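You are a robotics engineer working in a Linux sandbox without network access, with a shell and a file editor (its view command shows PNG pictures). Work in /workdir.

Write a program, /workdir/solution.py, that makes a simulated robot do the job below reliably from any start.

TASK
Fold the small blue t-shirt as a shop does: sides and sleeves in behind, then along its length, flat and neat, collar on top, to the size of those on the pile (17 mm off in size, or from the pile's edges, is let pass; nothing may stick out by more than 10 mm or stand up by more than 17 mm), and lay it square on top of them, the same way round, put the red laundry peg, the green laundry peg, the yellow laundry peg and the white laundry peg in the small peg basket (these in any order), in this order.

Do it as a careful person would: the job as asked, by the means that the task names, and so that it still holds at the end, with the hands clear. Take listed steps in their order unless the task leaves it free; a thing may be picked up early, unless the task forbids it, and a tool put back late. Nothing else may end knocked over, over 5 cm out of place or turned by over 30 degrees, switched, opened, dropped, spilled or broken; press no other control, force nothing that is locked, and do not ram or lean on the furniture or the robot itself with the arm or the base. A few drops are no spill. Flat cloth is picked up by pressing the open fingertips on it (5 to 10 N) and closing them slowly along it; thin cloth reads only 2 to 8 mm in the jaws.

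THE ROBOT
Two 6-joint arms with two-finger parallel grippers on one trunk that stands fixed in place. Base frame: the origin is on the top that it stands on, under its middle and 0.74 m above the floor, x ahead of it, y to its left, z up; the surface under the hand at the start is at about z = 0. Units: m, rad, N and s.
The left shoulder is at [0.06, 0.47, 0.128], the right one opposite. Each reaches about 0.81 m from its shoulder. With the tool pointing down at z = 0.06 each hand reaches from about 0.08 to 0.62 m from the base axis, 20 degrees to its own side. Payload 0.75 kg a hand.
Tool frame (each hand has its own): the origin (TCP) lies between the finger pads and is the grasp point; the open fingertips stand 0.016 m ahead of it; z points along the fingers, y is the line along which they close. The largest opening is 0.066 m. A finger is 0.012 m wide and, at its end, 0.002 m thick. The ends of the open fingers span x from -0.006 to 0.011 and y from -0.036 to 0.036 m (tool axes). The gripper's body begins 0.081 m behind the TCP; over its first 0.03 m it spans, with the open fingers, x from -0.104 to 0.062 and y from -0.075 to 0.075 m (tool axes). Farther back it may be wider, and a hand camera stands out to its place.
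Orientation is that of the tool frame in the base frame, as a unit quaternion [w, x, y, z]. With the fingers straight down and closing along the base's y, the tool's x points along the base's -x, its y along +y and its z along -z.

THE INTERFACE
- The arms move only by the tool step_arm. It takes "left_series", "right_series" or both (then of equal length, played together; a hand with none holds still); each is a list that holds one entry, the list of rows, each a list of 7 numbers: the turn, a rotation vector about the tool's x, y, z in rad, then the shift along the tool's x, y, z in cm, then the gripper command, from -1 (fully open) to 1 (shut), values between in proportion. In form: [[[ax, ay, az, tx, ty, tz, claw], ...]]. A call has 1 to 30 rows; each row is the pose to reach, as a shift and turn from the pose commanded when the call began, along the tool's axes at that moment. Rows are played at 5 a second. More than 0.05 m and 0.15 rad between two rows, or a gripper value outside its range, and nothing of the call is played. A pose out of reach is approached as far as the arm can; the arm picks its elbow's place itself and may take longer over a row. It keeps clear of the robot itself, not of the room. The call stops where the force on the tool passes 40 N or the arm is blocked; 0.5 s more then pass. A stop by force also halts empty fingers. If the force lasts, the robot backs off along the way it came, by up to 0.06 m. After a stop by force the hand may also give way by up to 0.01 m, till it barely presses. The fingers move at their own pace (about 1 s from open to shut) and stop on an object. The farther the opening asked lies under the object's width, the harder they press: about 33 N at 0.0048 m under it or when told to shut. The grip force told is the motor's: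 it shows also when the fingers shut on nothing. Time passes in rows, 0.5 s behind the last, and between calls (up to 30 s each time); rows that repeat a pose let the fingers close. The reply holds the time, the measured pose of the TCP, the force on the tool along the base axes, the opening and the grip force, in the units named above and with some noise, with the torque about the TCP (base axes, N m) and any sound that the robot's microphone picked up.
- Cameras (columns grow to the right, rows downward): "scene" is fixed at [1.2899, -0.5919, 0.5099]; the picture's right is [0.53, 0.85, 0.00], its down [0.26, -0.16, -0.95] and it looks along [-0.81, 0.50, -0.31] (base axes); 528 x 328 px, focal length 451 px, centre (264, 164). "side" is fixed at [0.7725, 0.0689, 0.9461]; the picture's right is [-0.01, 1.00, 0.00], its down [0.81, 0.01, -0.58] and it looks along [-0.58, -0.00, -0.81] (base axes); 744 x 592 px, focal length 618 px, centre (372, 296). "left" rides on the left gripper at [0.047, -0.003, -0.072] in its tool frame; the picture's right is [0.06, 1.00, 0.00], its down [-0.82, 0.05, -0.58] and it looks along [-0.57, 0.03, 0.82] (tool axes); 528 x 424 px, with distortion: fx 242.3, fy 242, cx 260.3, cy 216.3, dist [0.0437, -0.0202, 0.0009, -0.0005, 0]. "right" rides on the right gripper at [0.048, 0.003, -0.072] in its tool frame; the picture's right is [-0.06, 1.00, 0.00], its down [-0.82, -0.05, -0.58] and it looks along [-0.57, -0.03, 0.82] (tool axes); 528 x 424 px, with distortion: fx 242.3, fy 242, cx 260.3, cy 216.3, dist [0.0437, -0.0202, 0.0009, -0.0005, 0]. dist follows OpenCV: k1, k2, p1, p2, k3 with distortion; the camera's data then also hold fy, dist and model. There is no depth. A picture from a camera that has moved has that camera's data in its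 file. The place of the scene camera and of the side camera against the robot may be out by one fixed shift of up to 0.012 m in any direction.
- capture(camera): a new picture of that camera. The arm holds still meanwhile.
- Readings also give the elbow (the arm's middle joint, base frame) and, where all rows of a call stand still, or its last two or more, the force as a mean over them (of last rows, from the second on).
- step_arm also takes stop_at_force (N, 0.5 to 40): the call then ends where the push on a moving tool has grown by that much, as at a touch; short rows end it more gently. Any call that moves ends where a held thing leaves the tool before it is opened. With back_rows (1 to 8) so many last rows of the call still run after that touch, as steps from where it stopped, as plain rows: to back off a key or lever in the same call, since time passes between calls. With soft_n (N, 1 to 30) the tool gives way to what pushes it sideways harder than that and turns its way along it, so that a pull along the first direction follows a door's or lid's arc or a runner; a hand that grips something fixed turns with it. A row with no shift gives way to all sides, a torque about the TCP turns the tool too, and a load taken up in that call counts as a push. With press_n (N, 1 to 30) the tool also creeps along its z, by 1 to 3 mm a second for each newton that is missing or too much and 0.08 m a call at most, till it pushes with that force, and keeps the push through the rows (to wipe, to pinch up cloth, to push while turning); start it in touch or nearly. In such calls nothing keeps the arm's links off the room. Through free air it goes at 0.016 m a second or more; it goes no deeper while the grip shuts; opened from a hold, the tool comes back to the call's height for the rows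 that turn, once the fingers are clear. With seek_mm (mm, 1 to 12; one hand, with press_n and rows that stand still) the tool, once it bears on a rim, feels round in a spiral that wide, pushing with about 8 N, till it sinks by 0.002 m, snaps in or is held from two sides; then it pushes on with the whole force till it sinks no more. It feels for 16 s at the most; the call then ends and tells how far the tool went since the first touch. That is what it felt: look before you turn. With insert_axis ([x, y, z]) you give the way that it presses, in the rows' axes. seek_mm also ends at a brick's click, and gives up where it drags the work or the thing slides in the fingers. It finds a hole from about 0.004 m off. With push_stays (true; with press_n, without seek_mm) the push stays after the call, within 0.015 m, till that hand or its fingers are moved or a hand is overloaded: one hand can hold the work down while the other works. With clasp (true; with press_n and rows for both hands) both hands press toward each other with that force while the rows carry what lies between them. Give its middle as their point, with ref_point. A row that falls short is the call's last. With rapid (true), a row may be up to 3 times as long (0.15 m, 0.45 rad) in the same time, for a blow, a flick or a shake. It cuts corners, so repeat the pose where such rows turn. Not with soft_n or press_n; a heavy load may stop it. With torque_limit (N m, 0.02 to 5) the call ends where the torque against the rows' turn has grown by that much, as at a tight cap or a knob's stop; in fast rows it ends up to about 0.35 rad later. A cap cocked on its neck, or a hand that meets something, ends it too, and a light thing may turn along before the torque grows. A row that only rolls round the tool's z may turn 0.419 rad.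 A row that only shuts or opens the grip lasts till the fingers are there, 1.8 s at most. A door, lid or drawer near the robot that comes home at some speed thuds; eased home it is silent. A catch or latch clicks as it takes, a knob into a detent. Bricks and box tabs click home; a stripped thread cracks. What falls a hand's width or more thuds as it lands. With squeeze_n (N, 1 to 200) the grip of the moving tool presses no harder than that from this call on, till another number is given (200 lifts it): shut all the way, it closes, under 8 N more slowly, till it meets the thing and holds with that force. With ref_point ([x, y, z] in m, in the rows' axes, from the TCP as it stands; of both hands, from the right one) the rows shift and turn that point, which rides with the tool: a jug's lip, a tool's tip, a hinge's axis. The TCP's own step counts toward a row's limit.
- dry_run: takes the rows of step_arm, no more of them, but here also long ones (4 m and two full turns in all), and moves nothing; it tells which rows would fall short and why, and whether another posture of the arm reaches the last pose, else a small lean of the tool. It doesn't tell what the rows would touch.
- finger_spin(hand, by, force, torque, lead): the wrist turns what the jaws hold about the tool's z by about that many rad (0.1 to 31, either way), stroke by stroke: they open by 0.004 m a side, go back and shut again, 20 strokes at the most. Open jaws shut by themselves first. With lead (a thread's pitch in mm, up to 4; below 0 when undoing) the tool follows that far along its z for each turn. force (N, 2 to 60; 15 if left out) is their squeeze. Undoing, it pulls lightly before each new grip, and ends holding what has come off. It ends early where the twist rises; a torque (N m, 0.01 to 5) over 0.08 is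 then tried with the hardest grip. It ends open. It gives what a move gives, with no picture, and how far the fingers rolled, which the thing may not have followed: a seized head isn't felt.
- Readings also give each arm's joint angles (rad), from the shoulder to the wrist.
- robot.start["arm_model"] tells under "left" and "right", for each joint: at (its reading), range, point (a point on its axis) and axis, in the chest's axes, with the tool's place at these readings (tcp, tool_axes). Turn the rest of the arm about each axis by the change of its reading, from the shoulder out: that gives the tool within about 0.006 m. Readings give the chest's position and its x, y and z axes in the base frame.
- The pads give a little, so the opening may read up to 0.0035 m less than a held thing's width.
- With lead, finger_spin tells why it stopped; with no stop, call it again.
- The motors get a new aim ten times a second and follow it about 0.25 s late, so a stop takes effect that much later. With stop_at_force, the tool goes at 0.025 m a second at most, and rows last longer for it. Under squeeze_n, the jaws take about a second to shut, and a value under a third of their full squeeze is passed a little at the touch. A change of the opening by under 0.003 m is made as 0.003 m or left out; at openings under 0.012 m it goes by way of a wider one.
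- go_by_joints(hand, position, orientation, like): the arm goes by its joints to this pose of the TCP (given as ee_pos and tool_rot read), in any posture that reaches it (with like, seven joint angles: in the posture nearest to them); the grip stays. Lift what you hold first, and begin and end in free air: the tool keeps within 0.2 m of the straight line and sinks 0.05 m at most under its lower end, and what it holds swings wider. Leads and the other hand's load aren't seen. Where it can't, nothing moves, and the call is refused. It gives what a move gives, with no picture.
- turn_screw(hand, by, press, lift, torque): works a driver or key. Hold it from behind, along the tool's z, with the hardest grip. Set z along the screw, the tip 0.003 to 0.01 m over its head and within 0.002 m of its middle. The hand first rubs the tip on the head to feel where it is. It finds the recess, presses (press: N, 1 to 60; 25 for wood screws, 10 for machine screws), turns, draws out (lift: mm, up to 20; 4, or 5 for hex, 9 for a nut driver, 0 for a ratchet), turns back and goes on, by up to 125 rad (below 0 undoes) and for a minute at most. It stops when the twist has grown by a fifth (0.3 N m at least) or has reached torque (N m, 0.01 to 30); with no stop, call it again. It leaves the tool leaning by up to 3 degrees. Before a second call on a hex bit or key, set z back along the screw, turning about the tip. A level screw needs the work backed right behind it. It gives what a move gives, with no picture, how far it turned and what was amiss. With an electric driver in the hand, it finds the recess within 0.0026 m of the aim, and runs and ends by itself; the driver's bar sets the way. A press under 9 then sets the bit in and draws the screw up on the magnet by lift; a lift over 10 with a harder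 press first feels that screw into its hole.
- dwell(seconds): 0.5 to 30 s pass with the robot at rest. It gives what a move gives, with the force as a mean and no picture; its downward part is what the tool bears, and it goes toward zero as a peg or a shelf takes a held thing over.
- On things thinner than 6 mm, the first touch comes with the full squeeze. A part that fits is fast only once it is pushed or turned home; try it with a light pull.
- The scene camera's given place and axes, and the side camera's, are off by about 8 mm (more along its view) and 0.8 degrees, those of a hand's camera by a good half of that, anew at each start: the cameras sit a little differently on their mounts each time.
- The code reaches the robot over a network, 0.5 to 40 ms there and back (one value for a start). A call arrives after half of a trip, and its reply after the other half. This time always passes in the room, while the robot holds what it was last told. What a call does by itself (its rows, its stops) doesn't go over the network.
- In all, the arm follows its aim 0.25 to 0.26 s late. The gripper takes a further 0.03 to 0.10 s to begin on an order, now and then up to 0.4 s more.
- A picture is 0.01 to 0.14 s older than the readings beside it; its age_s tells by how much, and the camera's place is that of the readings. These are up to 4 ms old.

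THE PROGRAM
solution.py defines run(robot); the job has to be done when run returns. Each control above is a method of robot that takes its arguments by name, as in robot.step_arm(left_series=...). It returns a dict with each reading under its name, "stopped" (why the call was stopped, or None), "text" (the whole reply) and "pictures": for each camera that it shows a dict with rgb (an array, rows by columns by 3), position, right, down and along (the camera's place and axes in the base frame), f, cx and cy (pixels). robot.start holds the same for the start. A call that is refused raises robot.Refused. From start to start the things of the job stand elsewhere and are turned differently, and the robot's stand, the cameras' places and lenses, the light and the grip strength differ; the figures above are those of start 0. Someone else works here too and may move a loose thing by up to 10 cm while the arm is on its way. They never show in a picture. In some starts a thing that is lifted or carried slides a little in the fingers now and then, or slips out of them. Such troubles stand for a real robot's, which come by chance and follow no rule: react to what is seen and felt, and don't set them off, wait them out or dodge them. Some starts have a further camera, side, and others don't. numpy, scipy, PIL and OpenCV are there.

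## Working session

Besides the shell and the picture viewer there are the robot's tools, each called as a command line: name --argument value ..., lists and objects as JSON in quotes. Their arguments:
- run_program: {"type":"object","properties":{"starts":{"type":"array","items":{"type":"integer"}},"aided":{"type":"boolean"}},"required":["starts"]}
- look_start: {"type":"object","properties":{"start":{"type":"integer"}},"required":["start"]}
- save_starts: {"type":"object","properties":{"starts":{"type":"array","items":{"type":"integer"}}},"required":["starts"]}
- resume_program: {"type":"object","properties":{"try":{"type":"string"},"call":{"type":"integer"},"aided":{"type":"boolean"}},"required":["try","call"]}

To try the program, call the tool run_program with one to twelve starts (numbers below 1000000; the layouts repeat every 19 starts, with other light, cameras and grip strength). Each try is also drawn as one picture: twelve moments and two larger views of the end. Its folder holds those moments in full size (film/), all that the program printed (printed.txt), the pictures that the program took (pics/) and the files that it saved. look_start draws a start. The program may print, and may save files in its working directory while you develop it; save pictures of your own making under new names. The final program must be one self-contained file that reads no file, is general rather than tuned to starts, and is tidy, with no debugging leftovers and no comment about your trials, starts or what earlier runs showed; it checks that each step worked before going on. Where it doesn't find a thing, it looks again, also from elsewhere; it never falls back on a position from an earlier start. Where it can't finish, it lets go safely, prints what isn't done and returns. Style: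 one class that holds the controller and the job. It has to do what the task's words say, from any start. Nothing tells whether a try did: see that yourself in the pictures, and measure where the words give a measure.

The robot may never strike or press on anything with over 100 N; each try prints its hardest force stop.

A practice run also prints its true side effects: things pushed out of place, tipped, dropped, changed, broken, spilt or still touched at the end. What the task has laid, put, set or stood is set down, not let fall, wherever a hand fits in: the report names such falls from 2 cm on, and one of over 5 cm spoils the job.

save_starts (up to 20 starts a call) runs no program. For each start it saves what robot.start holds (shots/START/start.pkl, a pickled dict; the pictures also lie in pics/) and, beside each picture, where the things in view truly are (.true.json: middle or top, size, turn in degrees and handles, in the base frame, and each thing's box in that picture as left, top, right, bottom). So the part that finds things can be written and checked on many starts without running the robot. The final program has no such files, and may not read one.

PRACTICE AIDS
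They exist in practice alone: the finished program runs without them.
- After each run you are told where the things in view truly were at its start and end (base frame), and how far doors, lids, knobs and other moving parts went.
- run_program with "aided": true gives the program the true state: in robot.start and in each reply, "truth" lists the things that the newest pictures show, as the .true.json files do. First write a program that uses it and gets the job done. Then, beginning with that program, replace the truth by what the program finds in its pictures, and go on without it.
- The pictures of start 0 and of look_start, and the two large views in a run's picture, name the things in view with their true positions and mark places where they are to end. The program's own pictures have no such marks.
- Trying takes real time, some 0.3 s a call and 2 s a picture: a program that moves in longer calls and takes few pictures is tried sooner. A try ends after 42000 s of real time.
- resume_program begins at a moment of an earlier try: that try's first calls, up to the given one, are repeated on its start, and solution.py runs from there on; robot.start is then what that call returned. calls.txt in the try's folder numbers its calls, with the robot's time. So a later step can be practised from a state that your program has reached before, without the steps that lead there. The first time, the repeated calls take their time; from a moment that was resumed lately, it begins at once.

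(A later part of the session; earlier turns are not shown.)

run_program --starts '[30,1,8,16,18,17]' --aided true

```text
start 30: the program ran to its end; ended at 61 s after 39 calls; force stops 0; side effects: none; picture: runs/008_start30/film.png
truly, at the start (base frame, m): small blue t-shirt middle [0.278, 0.207, 0.033], its own corners (two of the hem, then the upper outer ends) [[0.253, 0.145, 0.002], [0.279, 0.166, 0.001], [0.284, 0.281, 0.001], [0.278, 0.123, 0.001]], the middle of its top edge [0.231, 0.176, 0.03], 21% lying open; red laundry peg middle [0.431, -0.376, 0.008], turned -166.0 degrees; small peg basket top [0.16, -0.257, 0.006], turned -103.0 degrees; green laundry peg middle [0.375, -0.272, 0.008], turned -67.0 degrees; yellow laundry peg middle [0.439, -0.156, 0.008], turned -151.0 degrees; white laundry peg middle [0.319, -0.145, 0.008], turned -82.0 degrees; small peg basket middle [0.16, -0.257, 0.027], turned 77.0 degrees
truly, at the end (base frame, m): small blue t-shirt middle [0.278, 0.207, 0.033], its own corners (two of the hem, then the upper outer ends) [[0.253, 0.145, 0.002], [0.279, 0.166, 0.001], [0.284, 0.281, 0.001], [0.278, 0.123, 0.001]], the middle of its top edge [0.231, 0.176, 0.03], 21% lying open; red laundry peg middle [0.431, -0.376, 0.008], turned -166.0 degrees; small peg basket top [0.16, -0.257, 0.006], turned -103.0 degrees; green laundry peg middle [0.375, -0.272, 0.008], turned -67.0 degrees; yellow laundry peg middle [0.439, -0.156, 0.008], turned -151.0 degrees; white laundry peg middle [0.319, -0.145, 0.008], turned -82.0 degrees; small peg basket middle [0.16, -0.257, 0.027], turned 77.0 degrees

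start 1: the program ran to its end; ended at 56 s after 39 calls; force stops 0; side effects: none; picture: runs/008_start1/film.png
truly, at the start (base frame, m): small blue t-shirt middle [0.305, 0.146, 0.033], its own corners (two of the hem, then the upper outer ends) [[0.278, 0.086, 0.002], [0.305, 0.105, 0.001], [0.313, 0.22, 0.001], [0.302, 0.063, 0.001]], the middle of its top edge [0.257, 0.117, 0.03], 20% lying open; red laundry peg middle [0.445, -0.387, 0.008], turned -99.0 degrees; small peg basket top [0.25, -0.341, 0.006], turned -93.0 degrees; green laundry peg middle [0.278, -0.211, 0.008], turned -173.0 degrees; yellow laundry peg middle [0.457, -0.208, 0.008], turned 3.0 degrees; white laundry peg middle [0.322, -0.077, 0.008], turned -86.0 degrees; folded yellow t-shirt middle [0.317, 0.43, 0.031], turned 91.0 degrees; folded cream t-shirt middle [0.307, 0.426, 0.01], turned 89.0 degrees; small peg basket middle [0.25, -0.341, 0.027], turned 87.0 degrees
truly, at the end (base frame, m): small blue t-shirt middle [0.305, 0.146, 0.033], its own corners (two of the hem, then the upper outer ends) [[0.278, 0.086, 0.002], [0.305, 0.105, 0.001], [0.313, 0.22, 0.001], [0.302, 0.063, 0.001]], the middle of its top edge [0.257, 0.117, 0.03], 20% lying open; red laundry peg middle [0.445, -0.387, 0.008], turned -99.0 degrees; small peg basket top [0.25, -0.341, 0.006], turned -93.0 degrees; green laundry peg middle [0.278, -0.211, 0.008], turned -173.0 degrees; yellow laundry peg middle [0.457, -0.208, 0.008], turned 3.0 degrees; white laundry peg middle [0.322, -0.077, 0.008], turned -86.0 degrees; small peg basket middle [0.25, -0.341, 0.027], turned 87.0 degrees

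start 8: the program ran to its end; ended at 55 s after 39 calls; force stops 0; side effects: none; picture: runs/008_start8/film.png
truly, at the start (base frame, m): small blue t-shirt middle [0.199, 0.111, 0.033], its own corners (two of the hem, then the upper outer ends) [[0.196, 0.044, 0.002], [0.214, 0.072, 0.001], [0.181, 0.183, 0.001], [0.226, 0.032, 0.001]], the middle of its top edge [0.164, 0.066, 0.03], 21% lying open; red laundry peg middle [0.253, -0.361, 0.008], turned 163.0 degrees; small peg basket top [0.082, -0.247, 0.006], turned -100.0 degrees; green laundry peg middle [0.292, -0.22, 0.008], turned 157.0 degrees; yellow laundry peg middle [0.419, -0.056, 0.008], turned -94.0 degrees; white laundry peg middle [0.298, -0.025, 0.008], turned -98.0 degrees; small peg basket middle [0.082, -0.247, 0.027], turned 80.0 degrees; folded yellow t-shirt middle [0.299, 0.395, 0.031], turned 87.0 degrees; folded cream t-shirt middle [0.289, 0.395, 0.01], turned 84.0 degrees
truly, at the end (base frame, m): small blue t-shirt middle [0.199, 0.111, 0.033], its own corners (two of the hem, then the upper outer ends) [[0.196, 0.044, 0.002], [0.214, 0.072, 0.001], [0.181, 0.183, 0.001], [0.226, 0.032, 0.001]], the middle of its top edge [0.164, 0.066, 0.03], 21% lying open; red laundry peg middle [0.253, -0.361, 0.008], turned 163.0 degrees; small peg basket top [0.082, -0.247, 0.006], turned -100.0 degrees; green laundry peg middle [0.292, -0.22, 0.008], turned 157.0 degrees; yellow laundry peg middle [0.419, -0.056, 0.008], turned -94.0 degrees; white laundry peg middle [0.298, -0.025, 0.008], turned -98.0 degrees; small peg basket middle [0.082, -0.247, 0.027], turned 80.0 degrees; folded yellow t-shirt middle [0.299, 0.395, 0.031], turned 87.0 degrees

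start 16: the program ran to its end; ended at 60 s after 39 calls; force stops 0; side effects: none; picture: runs/008_start16/film.png
truly, at the start (base frame, m): small blue t-shirt middle [0.203, 0.155, 0.033], its own corners (two of the hem, then the upper outer ends) [[0.183, 0.091, 0.002], [0.207, 0.114, 0.001], [0.202, 0.229, 0.001], [0.21, 0.072, 0.001]], the middle of its top edge [0.158, 0.12, 0.03], 20% lying open; red laundry peg middle [0.314, -0.333, 0.008], turned 53.0 degrees; small peg basket top [0.191, -0.117, 0.006], turned -52.0 degrees; green laundry peg middle [0.404, -0.247, 0.008], turned -86.0 degrees; yellow laundry peg middle [0.474, -0.208, 0.008], turned 111.0 degrees; white laundry peg middle [0.39, -0.015, 0.008], turned -35.0 degrees; small peg basket middle [0.191, -0.117, 0.027], turned 128.0 degrees; folded yellow t-shirt middle [0.307, 0.403, 0.031], turned 75.0 degrees; folded cream t-shirt middle [0.297, 0.403, 0.01], turned 72.0 degrees
truly, at the end (base frame, m): small blue t-shirt middle [0.203, 0.155, 0.033], its own corners (two of the hem, then the upper outer ends) [[0.183, 0.091, 0.002], [0.207, 0.114, 0.001], [0.202, 0.229, 0.001], [0.21, 0.072, 0.001]], the middle of its top edge [0.158, 0.12, 0.03], 20% lying open; red laundry peg middle [0.314, -0.333, 0.008], turned 53.0 degrees; small peg basket top [0.191, -0.117, 0.006], turned -52.0 degrees; green laundry peg middle [0.404, -0.247, 0.008], turned -86.0 degrees; yellow laundry peg middle [0.474, -0.208, 0.008], turned 111.0 degrees; white laundry peg middle [0.39, -0.015, 0.008], turned -35.0 degrees; small peg basket middle [0.191, -0.117, 0.027], turned 128.0 degrees; folded yellow t-shirt middle [0.307, 0.403, 0.031], turned 75.0 degrees

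start 18: the program ran to its end; ended at 60 s after 39 calls; force stops 0; side effects: none; picture: runs/008_start18/film.png
truly, at the start (base frame, m): small blue t-shirt middle [0.306, 0.066, 0.033], its own corners (two of the hem, then the upper outer ends) [[0.323, 0.002, 0.002], [0.332, 0.034, 0.001], [0.265, 0.129, 0.001], [0.356, 0.0, 0.001]], the middle of its top edge [0.287, 0.013, 0.03], 21% lying open; red laundry peg middle [0.353, -0.501, 0.008], turned 73.0 degrees; small peg basket top [0.147, -0.229, 0.006], turned -125.0 degrees; green laundry peg middle [0.381, -0.283, 0.008], turned 172.0 degrees; yellow laundry peg middle [0.461, -0.333, 0.008], turned -110.0 degrees; white laundry peg middle [0.381, -0.109, 0.008], turned -6.0 degrees; folded yellow t-shirt middle [0.264, 0.312, 0.031], turned 79.0 degrees; folded cream t-shirt middle [0.254, 0.314, 0.01], turned 76.0 degrees; small peg basket middle [0.147, -0.229, 0.027], turned 55.0 degrees
truly, at the end (base frame, m): small blue t-shirt middle [0.306, 0.066, 0.033], its own corners (two of the hem, then the upper outer ends) [[0.323, 0.002, 0.002], [0.332, 0.034, 0.001], [0.265, 0.129, 0.001], [0.356, 0.0, 0.001]], the middle of its top edge [0.287, 0.013, 0.03], 21% lying open; red laundry peg middle [0.353, -0.501, 0.008], turned 73.0 degrees; small peg basket top [0.147, -0.229, 0.006], turned -125.0 degrees; green laundry peg middle [0.381, -0.283, 0.008], turned 172.0 degrees; yellow laundry peg middle [0.461, -0.333, 0.008], turned -110.0 degrees; white laundry peg middle [0.381, -0.109, 0.008], turned -6.0 degrees; folded yellow t-shirt middle [0.264, 0.312, 0.031], turned 79.0 degrees; small peg basket middle [0.147, -0.229, 0.027], turned 55.0 degrees; folded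 cream t-shirt middle [0.254, 0.314, 0.01], turned 76.0 degrees

start 17: the program ran to its end; ended at 61 s after 39 calls; force stops 0; side effects: none; picture: runs/008_start17/film.png
truly, at the start (base frame, m): small blue t-shirt middle [0.274, 0.116, 0.033], its own corners (two of the hem, then the upper outer ends) [[0.281, 0.05, 0.002], [0.295, 0.08, 0.001], [0.244, 0.184, 0.001], [0.314, 0.042, 0.001]], the middle of its top edge [0.247, 0.066, 0.03], 21% lying open; red laundry peg middle [0.403, -0.404, 0.008], turned -75.0 degrees; small peg basket top [0.182, -0.211, 0.006], turned -104.0 degrees; green laundry peg middle [0.405, -0.317, 0.008], turned -138.0 degrees; yellow laundry peg middle [0.437, -0.183, 0.008], turned -147.0 degrees; white laundry peg middle [0.232, -0.041, 0.008], turned -24.0 degrees; small peg basket middle [0.182, -0.211, 0.027], turned 76.0 degrees
truly, at the end (base frame, m): small blue t-shirt middle [0.274, 0.116, 0.033], its own corners (two of the hem, then the upper outer ends) [[0.281, 0.05, 0.002], [0.295, 0.08, 0.001], [0.244, 0.184, 0.001], [0.314, 0.042, 0.001]], the middle of its top edge [0.247, 0.066, 0.03], 21% lying open; red laundry peg middle [0.403, -0.404, 0.008], turned -75.0 degrees; small peg basket top [0.182, -0.211, 0.006], turned -104.0 degrees; green laundry peg middle [0.405, -0.317, 0.008], turned -138.0 degrees; yellow laundry peg middle [0.437, -0.183, 0.008], turned -147.0 degrees; white laundry peg middle [0.232, -0.041, 0.008], turned -24.0 degrees; small peg basket middle [0.182, -0.211, 0.027], turned 76.0 degrees
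```

```bash
cd /workdir; ls; ls dev runs; wc -l dev/*.py
```

```text
dev
pics
runs
shots
solution.py
start0
dev:
__pycache__
a.png
b.png
ba.py
ba_005_start0.pkl
ba_005_start19.pkl
ba_005_start3.pkl
ba_005_start38.pkl
ba_005_start6.pkl
core.py
devx.py
lib.py
mont.py
t1.py
t2.py
v.py
w.py

runs:
002_start0
003_start0
003_start19
003_start38
003_start57
004_start19
005_start0
005_start19
005_start3
005_start38
005_start6
006_start11
006_start30
006_start49
006_start68
007_start30
008_start1
008_start16
008_start17
008_start18
008_start30
008_start8
   90 dev/ba.py
  429 dev/core.py
   41 dev/devx.py
  163 dev/lib.py
   10 dev/mont.py
   13 dev/t1.py
   36 dev/t2.py
   27 dev/v.py
   20 dev/w.py
  829 total
```

```bash
cd /workdir; cat dev/core.py
```

```text
import cv2
import numpy as np
from scipy import ndimage
from scipy.spatial.transform import Rotation as Rot

LEFT, RIGHT = "left", "right"
HANDS = (LEFT, RIGHT)
SIDE = {LEFT: 1, RIGHT: -1}
OTHER = {LEFT: RIGHT, RIGHT: LEFT}
SHOULDER = {h: np.array([0.06, 0.47 * SIDE[h], 0.128]) for h in HANDS}
UPPER_ARM, FOREARM, HAND_LENGTH = 0.306, 0.300, 0.1997
FINGERTIP = 0.016
FULL_OPENING = 0.066
UP = np.array([0.0, 0.0, 1.0])
DOWN = Rot.from_matrix(np.diag([-1.0, 1.0, -1.0]))

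# The top view of the table: rows run along x, columns along y.
CELL = 0.0015
MAP_X = np.arange(-0.20, 0.68, CELL)
MAP_Y = np.arange(-0.66, 0.78, CELL)


class GiveUp(Exception):
    """The job cannot be carried on."""


# ---------------------------------------------------------------- geometry

def unit(v):
    return np.asarray(v, float) / max(np.linalg.norm(v), 1e-9)


def heading(v):
    return np.degrees(np.arctan2(v[1], v[0]))


def direction(degrees):
    return np.array([np.cos(np.radians(degrees)), np.sin(np.radians(degrees))])


def wrap(degrees, period=360):
    return (degrees + period / 2) % period - period / 2


def at(xy, z):
    return np.array([xy[0], xy[1], z], float)


def bearing(hand, p):
    """Heading of a point as seen from the hand's shoulder."""
    return heading(np.asarray(p[:2]) - SHOULDER[hand][:2])


def tool(yaw, lean=0.0, toward=0.0):
    """Fingers down and closing across `yaw`, then leaned to point toward a heading."""
    dx, dy = direction(toward)
    return (Rot.from_rotvec(lean * np.array([dy, -dx, 0]), degrees=True)
            * Rot.from_euler("z", yaw, degrees=True) * DOWN)


def stance_of(hand, p, rot):
    """Roll, outward lean and sideways lean (degrees) against the arm's own plane."""
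    z = rot.apply(UP)
    lean, toward, own = np.degrees(np.arccos(np.clip(-z[2], -1, 1))), heading(z), bearing(hand, p)
    yaw = (DOWN * tool(0, lean, toward).inv() * rot * DOWN.inv()).as_rotvec(degrees=True)[2]
    return np.array([wrap(yaw - own), *(lean * direction(toward - own))])


def from_stance(hand, p, stance):
    own = bearing(hand, p)
    return tool(own + stance[0], np.hypot(stance[1], stance[2]), own + heading(stance[1:]))


def joints_of(hand, p, rot):
    """The six joint angles of a pose, and the wrist's distance from the shoulder."""
    axes = rot.as_matrix()
    w = p - HAND_LENGTH * axes[:, 2] - SHOULDER[hand]
    span = np.linalg.norm(w)
    d = np.clip(span, 0.05, UPPER_ARM + FOREARM - 1e-4)
    waist, rise = np.arctan2(w[1], w[0]), np.arctan2(w[2], np.hypot(w[0], w[1]))
    upper = rise + np.arccos((d * d + UPPER_ARM ** 2 - FOREARM ** 2) / (2 * d * UPPER_ARM))
    fore = rise - np.arccos((d * d + FOREARM ** 2 - UPPER_ARM ** 2) / (2 * d * FOREARM))
    local = Rot.from_euler("ZY", [waist, -fore]).inv() * rot * Rot.from_euler("y", -np.pi / 2)
    m = local.as_matrix()
    sign = 1 if m[2, 0] < 0 else -1
    twist = np.arctan2(sign * m[1, 0], -sign * m[2, 0])
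    pitch = sign * np.arccos(np.clip(m[0, 0], -1, 1))
    roll = (Rot.from_euler("XY", [twist, pitch]).inv() * local).as_rotvec()[0]
    return np.array([waist, upper, fore - upper, twist, pitch, roll]), span


def pose_of(hand, q):
    """Pose of the TCP for one or many sets of joint angles."""
    waist, upper, elbow, twist, pitch, roll = np.asarray(q).T
    fore = upper + elbow
    r = UPPER_ARM * np.cos(upper) + FOREARM * np.cos(fore)
    z = UPPER_ARM * np.sin(upper) + FOREARM * np.sin(fore)
    rot = (Rot.from_euler("ZY", np.stack([waist, -fore], -1))
           * Rot.from_euler("XYX", np.stack([twist, pitch, roll], -1)) * Rot.from_euler("y", np.pi / 2))
    wrist = SHOULDER[hand] + np.stack([r * np.cos(waist), r * np.sin(waist), z], -1)
    return wrist + HAND_LENGTH * rot.apply(UP), rot


def offset_pose(hand, p, rot, offsets):
    """The pose that results when the joints are turned on by small offsets."""
    q = joints_of(hand, p, rot)[0]
    moved, turned = pose_of(hand, q + offsets)
    return p + moved - pose_of(hand, q)[0], turned


def within_reach(hand, p, rot, span=0.57):
    q, d = joints_of(hand, p, rot)
    return d < span and 0.2 < q[4] < 2.08 and abs(q[3]) < 1.3 and abs(q[5]) < 2.95


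def easy_pose(hand, p, yaw=None, lean=0, span=0.56):
    """A pose at p, leaned outward by at least `lean` and as far as the arm needs."""
    p = np.asarray(p, float)
    own = bearing(hand, p)
    options = [tool(own if yaw is None else yaw, t, own) for t in range(int(lean), 100, 3)]
    for rot in options:
        if within_reach(hand, p, rot, span):
            return p, rot
    return p, min(options, key=lambda rot: joints_of(hand, p, rot)[1])


def claw(opening):
    return float(np.clip(1 - 2 * opening / FULL_OPENING, -1, 1))


# ------------------------------------------------------------------ cameras

def project(view, points):
    """Pixel coordinates of points; those behind or far beside the camera land outside."""
    c = (points - view["position"]) @ view["axes"]
    x, y = (c[..., i] / np.maximum(c[..., 2], 1e-3) for i in (0, 1))
    k1, k2, p1, p2, k3 = view["dist"]
    r2 = np.minimum(x * x + y * y, 2.5)
    gain = 1 + r2 * (k1 + r2 * (k2 + r2 * k3))
    u = x * gain + 2 * p1 * x * y + p2 * (r2 + 2 * x * x)
    v = y * gain + p1 * (r2 + 2 * y * y) + 2 * p2 * x * y
    return np.stack([view["cx"] - 0.5 + view["f"] * u, view["cy"] - 0.5 + view["fy"] * v], -1)


def grid(xs, ys, z):
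    x, y = np.meshgrid(xs.astype(np.float32), ys.astype(np.float32), indexing="ij")
    return np.stack([x, y, np.full_like(x, z)], -1)


def sample(view, points, image=None):
    uv = project(view, points).astype(np.float32)
    return cv2.remap(view["rgb"] if image is None else image, uv[..., 0], uv[..., 1], cv2.INTER_LINEAR)


def place_of(rows, cols):
    """Table coordinates of cells of the top view."""
    return np.stack([MAP_X[0] + CELL * np.asarray(rows), MAP_Y[0] + CELL * np.asarray(cols)], -1)


def cell_of(xy):
    xy = np.asarray(xy)
    return (xy[..., 0] - MAP_X[0]) / CELL, (xy[..., 1] - MAP_Y[0]) / CELL


def disc(radius):
    n = 2 * max(int(round(radius / CELL)), 1) + 1
    return cv2.getStructuringElement(cv2.MORPH_ELLIPSE, (n, n))


def hsv_of(rgb, blur=0.0):
    smooth = cv2.GaussianBlur(rgb, (0, 0), blur) if blur else rgb
    return np.moveaxis(cv2.cvtColor(smooth, cv2.COLOR_RGB2HSV).astype(np.int16), -1, 0)


def is_wood(rgb):
    h, s, v = hsv_of(rgb, 1.5)
    brown = (h >= 5) & (h <= 22) & (s > 65) & (v > 35)
    return brown & (h <= np.median(h[brown]) + 2) if brown.any() else brown


def table_features(view, clear):
    """Keypoints of a view's top-down picture: where they seem to lie, their descriptors,
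    and whether they are on bare table."""
    points = grid(MAP_X, MAP_Y, 0)
    usable = cv2.erode((sample(view, points, clear) > 200).astype(np.uint8), disc(0.009))
    top = sample(view, points)
    bare = cv2.erode(is_wood(top).astype(np.uint8), disc(0.012))
    grey = cv2.cvtColor(top, cv2.COLOR_RGB2GRAY)
    sift = cv2.SIFT_create(contrastThreshold=0.008, edgeThreshold=12)
    found = {(round(k.pt[0]), round(k.pt[1])): k for k in sift.detect(grey, usable) if k.size > 2.5}
    best = sorted(found.values(), key=lambda k: -k.response)[:900]
    keys, marks = sift.compute(grey, [cv2.KeyPoint(*k.pt, k.size, 0, k.response, k.octave) for k in best])
    if marks is None:
        return np.zeros((0, 2)), np.zeros((0, 128)), np.zeros(0, bool)
    cols, rows = np.array([k.pt for k in keys]).T - 0.25
    marks = np.sqrt(marks / np.maximum(marks.sum(1, keepdims=True), 1))
    return place_of(rows, cols), marks, bare[rows.astype(int), cols.astype(int)] > 0


def match_views(views, clear, gate):
    """Spots seen in two views: (view, view, on bare table) and the two camera-frame rays."""
    features = [table_features(v, clear[v["hand"]]) for v in views]
    rays = [(np.c_[xy, np.zeros(len(xy))] - v["position"]) @ v["axes"] for v, (xy, *_) in zip(views, features)]
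    pairs, seen = [], []
    for i, (xy_i, marks_i, bare) in enumerate(features):
        for j, (xy_j, marks_j, _) in enumerate(features[:i]):
            if min(len(xy_i), len(xy_j)) < 5:
                continue
            alike = marks_i @ marks_j.T * (np.linalg.norm(xy_i[:, None] - xy_j, axis=2) < gate)
            a, b = np.arange(len(xy_i)), alike.argmax(1)
            second, first = np.sort(alike, 1)[:, -2:].T
            good = (alike.argmax(0)[b] == a) & (first > 0.88) & (1 - first < 0.6 * (1 - second))
            spread = {tuple(np.floor(xy_i[k] / 0.025)): k for k in a[good][np.argsort(first[good])]}
            if len(spread) >= 4:
                pairs += [(i, j, bare[k]) for k in spread.values()]
                seen += [(unit(rays[i][k]), unit(rays[j][b[k]])) for k in spread.values()]
    return np.array(pairs), np.array(seen)


def fit_arms(views, pairs, rays, start, scales):
    """Joint offsets and camera mount errors (12 numbers an arm) that make the views agree."""
    prior = np.tile([0.025, 0.025, 0.025, 0.07, 0.04, 0.05] + [0.004] * 3 + [0.007] * 3, 2)
    own = {h: [i for i, v in enumerate(views) if v["hand"] == h] for h in HANDS}
    q = np.array([v["joints"] for v in views])
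    lens = np.array([v["lens"] for v in views])
    mount = np.array([v["mount"] for v in views])
    i, j, bare = pairs.T

    def sight_lines(x):
        centre, axes = np.zeros((len(views), 3)), np.zeros((len(views), 3, 3))
        for h, e in zip(HANDS, x.reshape(2, 12)):
            p, rot = pose_of(h, q[own[h]] + e[:6])
            centre[own[h]] = p + rot.apply(lens[own[h]] + e[6:9])
            axes[own[h]] = (rot * Rot.from_rotvec(e[9:])).as_matrix() @ mount[own[h]]
        a, b = np.einsum("nij,nj->ni", axes[i], rays[:, 0]), np.einsum("nij,nj->ni", axes[j], rays[:, 1])
        return centre[i], a, centre[j], b

    def misfit(x, flat):
        ca, a, cb, b = sight_lines(x)
        base = ca - cb
        lever = np.sqrt((np.cross(a, base) ** 2 + np.cross(b, base) ** 2).sum(1) + 1e-12)
        skew = (np.cross(a, b) * base).sum(1) / lever
        on_table = ca - a * ca[:, 2:] / a[:, 2:] - cb
        slip = on_table / np.linalg.norm(on_table, axis=1, keepdims=True) - b
        return np.r_[skew / 0.003, slip[flat, :2].ravel() / 0.005]

    x = start.copy()
    for scale in scales:
        ca, a, cb, b = sight_lines(x)
        gap = np.linalg.norm(ca - a * ca[:, 2:] / a[:, 2:] - cb + b * cb[:, 2:] / b[:, 2:], axis=1)
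        flat = np.flatnonzero((gap < 0.002 * scale) & (bare > 0))
        r = misfit(x, flat)
        jac = np.stack([(misfit(x + 1e-6 * e, flat) - r) / 1e-6 for e in np.eye(24)], 1)
        w = 0.1 / (1 + (r / scale) ** 2)
        x -= np.linalg.solve(jac.T @ (jac * w[:, None]) + np.diag(prior ** -2), jac.T @ (w * r) + x / prior ** 2)
    return x, float(np.median(np.abs(misfit(x, flat)[:len(pairs)])))


class Controller:
    def __init__(self, robot):
        self.robot = robot
        self.reading = dict(robot.start)
        self.errors = {h: np.zeros(12) for h in HANDS}
        self.clear = {}
        self.sent, self.aim, self.trim = {}, {}, {}
        self.opening = {h: self.width(h) for h in HANDS}
        for hand in HANDS:
            self.resync(hand)

    # ------------------------------------------------------------- readings

    def call(self, name, **arguments):
        reply = getattr(self.robot, name)(**arguments)
        self.reading.update(reply)
        return reply

    def read_pose(self, hand):
        w, x, y, z = self.reading[hand + "_tool_rot"]
        return np.array(self.reading[hand + "_ee_pos"], float), Rot.from_quat([x, y, z, w])

    def pose(self, hand):
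        """Where the TCP truly is, as far as the calibration tells."""
        return offset_pose(hand, *self.read_pose(hand), self.errors[hand][:6])

    def width(self, hand):
        return self.reading[hand + "_gripper_width"]

    def resync(self, hand):
        self.sent[hand], self.aim[hand] = self.read_pose(hand), self.pose(hand)
        self.trim[hand] = np.zeros(6)

    # --------------------------------------------------------------- motion

    def rows_to(self, begin, step, speed, turn):
        """Rows from `begin` to the goals of one step, all hands arriving together."""
        end = {h: tuple(old if new is None else new for old, new in zip(begin[h], (*step.get(h, ()), None, None, None)))
               for h in begin}
        stances = {h: (stance_of(h, *begin[h][:2]), stance_of(h, *end[h][:2])) for h in begin}

        def between(h, f):
            p = begin[h][0] + f * (end[h][0] - begin[h][0])
            rot = from_stance(h, p, stances[h][0] + f * (stances[h][1] - stances[h][0]))
            return p, rot, begin[h][2] + f * (end[h][2] - begin[h][2]) if step.get("ramp") else end[h][2]

        count = max(step.get("rows", 1), *(int(np.ceil(np.linalg.norm(end[h][0] - begin[h][0]) / speed)) for h in begin))
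        while True:
            rows = [{h: between(h, k / count) for h in begin} for k in range(count + 1)]
            widest = max((a[h][1].inv() * b[h][1]).magnitude() for h in begin for a, b in zip(rows, rows[1:]))
            if widest <= turn:
                return rows[1:]
            count = max(count + 1, int(count * widest / turn))

    def follow(self, *steps, speed=0.04, hold=0, trimmed=False, **options):
        """Play steps, each {hand: (position, rotation, opening)}; None or left out stays.
        With `trimmed`, the lag last measured by `measure_lag` is made up for."""
        hands = [h for h in HANDS if any(h in step for step in steps)]
        rows = [{h: (*self.aim[h], self.opening[h]) for h in hands}]
        turn = 0.3 if options.get("rapid") else 0.125
        for step in steps:
            rows += self.rows_to(rows[-1], step, step.get("speed", speed), turn)
        rows = rows[1:] + rows[-1:] * hold
        while rows:
            series, count = {h: [] for h in hands}, 0
            for row in rows[:30]:
                sent = {h: self.command_for(h, *row[h][:2], trimmed) for h in hands}
                if count and any((self.sent[h][1].inv() * sent[h][1]).magnitude() > 2.6 for h in hands):
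                    break
                for h in hands:
                    p, rot = self.sent[h]
                    series[h].append([*(rot.inv() * sent[h][1]).as_rotvec().tolist(),
                                      *(100 * rot.inv().apply(sent[h][0] - p)).tolist(), claw(row[h][2])])
                last, count = sent, count + 1
            reply = self.call("step_arm", **{h + "_series": [series[h]] for h in hands}, **options)
            arrived = not reply["stopped"] and "out of reach" not in reply["text"]
            for h in hands:
                self.sent[h], self.aim[h], self.opening[h] = last[h], rows[count - 1][h][:2], rows[count - 1][h][2]
                if not arrived or "press_n" in options:
                    self.resync(h)
            if not arrived:
                return False
            rows = rows[count:]
        return True

    def command_for(self, hand, p, rot, trimmed):
        p, rot = offset_pose(hand, np.asarray(p, float), rot, -self.errors[hand][:6])
        trim = self.trim[hand] * trimmed
        return p + trim[:3], Rot.from_rotvec(trim[3:]) * rot

    def measure_lag(self, hands):
        """Note how far friction holds each hand short of its command."""
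        for h in hands:
            (p, rot), (now, turned) = self.sent[h], self.read_pose(h)
            lag = np.r_[p - now, (rot * turned.inv()).as_rotvec()]
            self.trim[h] = np.clip(lag, *np.outer([-1, 1], [0.02] * 3 + [0.05] * 3))

    def travel(self, goals):
        """A quick move of empty hands through free air."""
        return self.follow(goals, speed=0.07, hold=1, rapid=True)

    # -------------------------------------------------------------- looking

    def look(self, hand):
        picture = self.call("capture", camera=hand)["pictures"][hand]
        p, rot = self.read_pose(hand)
        axes = np.stack([picture[k] for k in ("right", "down", "along")], 1)
        view = {k: picture[k] for k in ("rgb", "f", "cx", "cy")}
        view.update(hand=hand, fy=picture.get("fy", picture["f"]), dist=picture.get("dist", np.zeros(5)),
                    joints=joints_of(hand, p, rot)[0], lens=rot.inv().apply(picture["position"] - p),
                    mount=rot.inv().as_matrix() @ axes)
        return self.placed(view)

    def placed(self, view):
        """The view with its camera put where the calibration has it."""
        e = self.errors[view["hand"]]
        p, rot = pose_of(view["hand"], view["joints"] + e[:6])
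        return dict(view, position=p + rot.apply(view["lens"] + e[6:9]),
                    axes=(rot * Rot.from_rotvec(e[9:])).as_matrix() @ view["mount"])

    def viewpoint(self, hand, x, y, z, roll, lean):
        """A pose for looking, given for the left hand and mirrored for the right."""
        p = np.array([x, y * SIDE[hand], z])
        return p, from_stance(hand, p, (roll * SIDE[hand], lean, 0)), FULL_OPENING

    def calibrate(self):
        """Find each arm's joint offsets and camera mount from overlapping views of the table."""
        tour = [(0.30, 0.22, 0.28, 0, 0), (0.25, 0.25, 0.19, -20, -12), (0.28, 0.18, 0.20, -80, 10),
                (0.33, 0.35, 0.30, -150, 20), (0.24, 0.18, 0.40, -160, 32), (0.36, 0.20, 0.20, -160, 10),
                (0.38, 0.42, 0.26, -60, 0), (0.30, 0.18, 0.30, 70, 10), (0.34, 0.15, 0.19, 100, 15),
                (0.25, 0.17, 0.24, 160, 35), (0.30, 0.34, 0.36, 160, 25), (0.24, 0.20, 0.42, 160, 32)]
        views = []
        self.travel({h: self.viewpoint(h, 0.32, 0.33, 0.28, 0, 0) for h in HANDS})
        for stop in tour:
            self.follow({h: self.viewpoint(h, *stop) for h in HANDS}, hold=2)
            views += [self.look(h) for h in HANDS]
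        self.solve_calibration(views)
        return [self.placed(v) for v in views]

    def solve_calibration(self, views):
        for hand in HANDS:
            light = np.percentile([v["rgb"].max(2) for v in views if v["hand"] == hand], 70, axis=0)
            fingers = cv2.morphologyEx((light < 0.62 * np.percentile(light, 75)).astype(np.uint8),
                                       cv2.MORPH_OPEN, np.ones((3, 3)))
            self.clear[hand] = 255 * (cv2.dilate(fingers, np.ones((9, 9))) == 0).astype(np.uint8)
        x = np.zeros(24)
        for gate, scales in ((0.11, (40, 20, 10, 5, 3, 2, 2)), (0.04, (3, 2, 1.5, 1, 1, 1))):
            pairs, rays = match_views([self.placed(v) for v in views], self.clear, gate)
            if len(pairs) < 200:
                raise GiveUp("the hand cameras show too little to calibrate the arms")
            x, misfit = fit_arms(views, pairs, rays, x, scales)
            self.errors = dict(zip(HANDS, x.reshape(2, 12)))
        for hand in HANDS:
            self.aim[hand] = offset_pose(hand, *self.sent[hand], self.errors[hand][:6])
        return misfit, len(pairs), int(pairs[:, 2].sum())

    def top_view(self, views, z=0.0):
        """One picture of the plane at height z, each cell from the views that see it best."""
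        points = grid(MAP_X, MAP_Y, z)
        total, weight = 0.0, 1e-12
        for view in views:
            w = self.sight(view, points) * self.sharpness(view, points) ** 6
            total, weight = total + w[..., None] * sample(view, points), weight + w
        return (total / weight[..., None]).astype(np.uint8), weight > 1e-9

    def sight(self, view, points):
        return sample(view, points, self.clear[view["hand"]]) > 250

    def sharpness(self, view, points):
        ray = view["position"] - points
        return ray[..., 2] / (ray ** 2).sum(-1) * 0.4
```

```bash
cd /workdir; cat dev/devx.py; cat solution.py; cat dev/w.py; cat dev/v.py
```

```text
"""development wrapper: logging, recording, truth"""
import sys,os,re,time,pickle
sys.path.insert(0,'/workdir/dev')
from core import *
np.set_printoptions(precision=3,suppress=True,linewidth=200)
L,R_=LEFT,RIGHT
def make(Base):
  class Dev(Base):
    def __init__(s,robot,cal=None):
        sys.stdout=open('log.txt','w',buffering=1)
        s.T={}; s.n=0; s.rec=[]; s.views=[]
        m=re.search(r'(\d+)_start(\d+)',os.getcwd()); s.runno,s.start=int(m.group(1)),int(m.group(2))
        if 'left_ee_pos' not in robot.start: robot.start.update(robot.dwell(seconds=.5)); s.n+=1
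        s.note(robot.start); super().__init__(robot)
        for h in HANDS:
            if s.width(h)<.012: s.opening[h]=0.
    def note(s,r):
        for t in r.get('truth',[]) or []:
            if 'centre' in t: s.T[t['name']]=t
    def call(s,name,**k):
        t=time.time(); r=super().call(name,**k); s.note(r); s.n+=1
        if name!='capture':
            print('#%d'%s.n,name,'real %.0f'%(time.time()-t),'t',r.get('clock'),r['stopped'] or '',[k_+' '+str(v) for k_,v in r.items() if 'reach' in k_] or '',{a:b for a,b in k.items() if 'series' not in a} or '',
              *[f"| {h[0]} {np.round(s.pose(h)[0]*1000).astype(int).tolist()} F{r[h+'_ft_force']} w{r[h+'_gripper_width']*1000:.1f} g{r[h+'_gripper_force']}".replace(', ',',') for h in HANDS if h+'_series' in k])
        return r
    def look(s,h):
        v=super().look(h); s.views.append(dict(v,n=s.n,truth=dict(s.T))); return v
    def snap(s,*cams,tag=''):
        for c in cams:
            if c not in s.robot.start.get('pictures',{}) and c=='side' and 'arm_model' in s.robot.start: continue
            p=s.call('capture',camera=c)['pictures'][c]; s.rec.append(dict(cam=c,tag=tag,pic=p,truth=dict(s.T),n=s.n))
        t=s.T.get('small blue t-shirt')
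        print('#%d'%s.n,'SNAP',tag,'' if not t else ' '.join(f'{k}={v}' for k,v in t.items() if k not in('name','box','corners')).replace(', ',','))
    def keep(s,img,tag): s.rec.append(dict(cam='img',tag=tag,pic=dict(rgb=img),truth=dict(s.T),n=s.n))
    def dump(s): pickle.dump(dict(rec=s.rec,views=s.views,errors=s.errors,clear=s.clear),open('rec.pkl','wb'))
    def load_cal(s,run):
        d=pickle.load(open(f'/workdir/runs/{run}/rec.pkl','rb')); s.errors=d['errors']; s.clear=d['clear']
        for h in HANDS: s.resync(h)
    def shirt(s): return s.T['small blue t-shirt']
    def oc(s): return np.array(s.shirt()['own_corners'])
  return Dev
import sys; sys.path.insert(0,'/workdir/dev')
from devx import *
def run(robot):
    c=make(Controller)(robot)
    t=time.process_time(); V=c.calibrate(); print(time.process_time()-t,c.errors)
    c.snap('side','scene'); c.keep(c.top_view(V)[0],'cal'); c.dump()
# w.py size run-glob tag1,tag2.. : crops of recorded pictures, one row a run; tag:cam[:t]
import sys;sys.path.insert(0,'/workdir/dev')
from v import *
import pickle,re
size=int(sys.argv[1]); tags=sys.argv[3].split(','); ims=[]
runs=sorted([f for g in sys.argv[2].split(',') for f in glob.glob('/workdir/runs/'+g+'/rec.pkl')],key=lambda f:[int(x) for x in re.findall(r'\d+',f)])
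for f in runs:
    rec=pickle.load(open(f,'rb'))['rec']
    for t in tags:
        tag,cam,*m=t.split(':'); r=[r for r in rec if r['tag']==tag and r['cam']==cam]
        if not r: ims.append(np.zeros((size,size,3),np.uint8)); continue
        p=r[-1]['pic']
        if m and m[0]=='t':
            res=.7/size; i=topview(p,.004,res,-.05,.65,-.3,.4)
            for x in np.arange(0,.65,.1):
                for y in np.arange(-.3,.4,.1): cv2.circle(i,(int((y+.3)/res),int((x+.05)/res)),1 if abs(y)>.01 else 2,(255,255,255),-1)
        elif m: i=cv2.resize(p['rgb'],(size,size*p['rgb'].shape[0]//p['rgb'].shape[1]),interpolation=cv2.INTER_AREA)
        else: i=crop(p['rgb'],size)
        i=i[:,:,::-1].copy(); cv2.putText(i,f[14:-8].replace('start','')+' '+tag,(3,14),0,.45,(0,0,255),1); ims.append(i)
mont(ims,int(sys.argv[4]) if len(sys.argv)>4 else len(tags),'/workdir/dev/a.png')
import sys,glob,json,os;sys.path.insert(0,'/workdir/dev')
from mont import *
from lib import topview,project
def load(f):
    p=json.load(open(f[:-4]+'.json'))
    p={k:(np.array(v) if isinstance(v,list) else v) for k,v in p.items()}
    p['rgb']=cv2.imread(f)[:,:,::-1].copy(); return p
def blue(rgb):
    h=cv2.cvtColor(rgb,cv2.COLOR_RGB2HSV); return (h[...,0]>88)&(h[...,0]<108)&(h[...,1]>75)&(h[...,2]>40)
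def crop(rgb,size=400,pad=25):
    n,l,s,c=cv2.connectedComponentsWithStats(blue(rgb).astype(np.uint8))
    if n<2: return cv2.resize(rgb,(size,size))
    x,y,w,h,_=s[1+np.argmax(s[1:,4])]; r=max(w,h)/2+pad; k=size/(2*r)
    return cv2.warpAffine(rgb,np.array([[k,0,size/2-k*(x+w/2)],[0,k,size/2-k*(y+h/2)]]),(size,size),flags=cv2.INTER_CUBIC)
if __name__=='__main__':
    # v.py mode cols size globs...   mode: c crop, f full, t top view
    mode,cols,size=sys.argv[1],int(sys.argv[2]),int(sys.argv[3]); ims=[]
    for g in sys.argv[4:]:
        for f in sorted(glob.glob('/workdir/runs/'+g+'.png'),key=lambda f:[int(x) if x.isdigit() else x for x in __import__('re').split(r'(\d+)',f)]):
            if mode=='f': i=cv2.imread(f)[:,:,::-1]; i=cv2.resize(i,(size,i.shape[0]*size//i.shape[1]),interpolation=cv2.INTER_AREA if size<i.shape[1] else cv2.INTER_CUBIC)
            elif mode=='c': i=crop(cv2.imread(f)[:,:,::-1].copy(),size)
            else:
                res=.9/size; i=topview(load(f),0.005,res,-.05,.6,-.35,.55)
                for x in np.arange(0,.6,.1):
                    for y in np.arange(-.3,.55,.1): cv2.circle(i,(int((y+.35)/res),int((x+.05)/res)),2 if abs(y)>.01 else 3,(255,255,255),-1)
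            i=i[:,:,::-1].copy(); cv2.putText(i,f[14:-4].replace('start','').replace('/pics',''),(3,14),0,.45,(0,0,255),1); ims.append(i)
    mont(ims,cols,'/workdir/dev/a.png')
```

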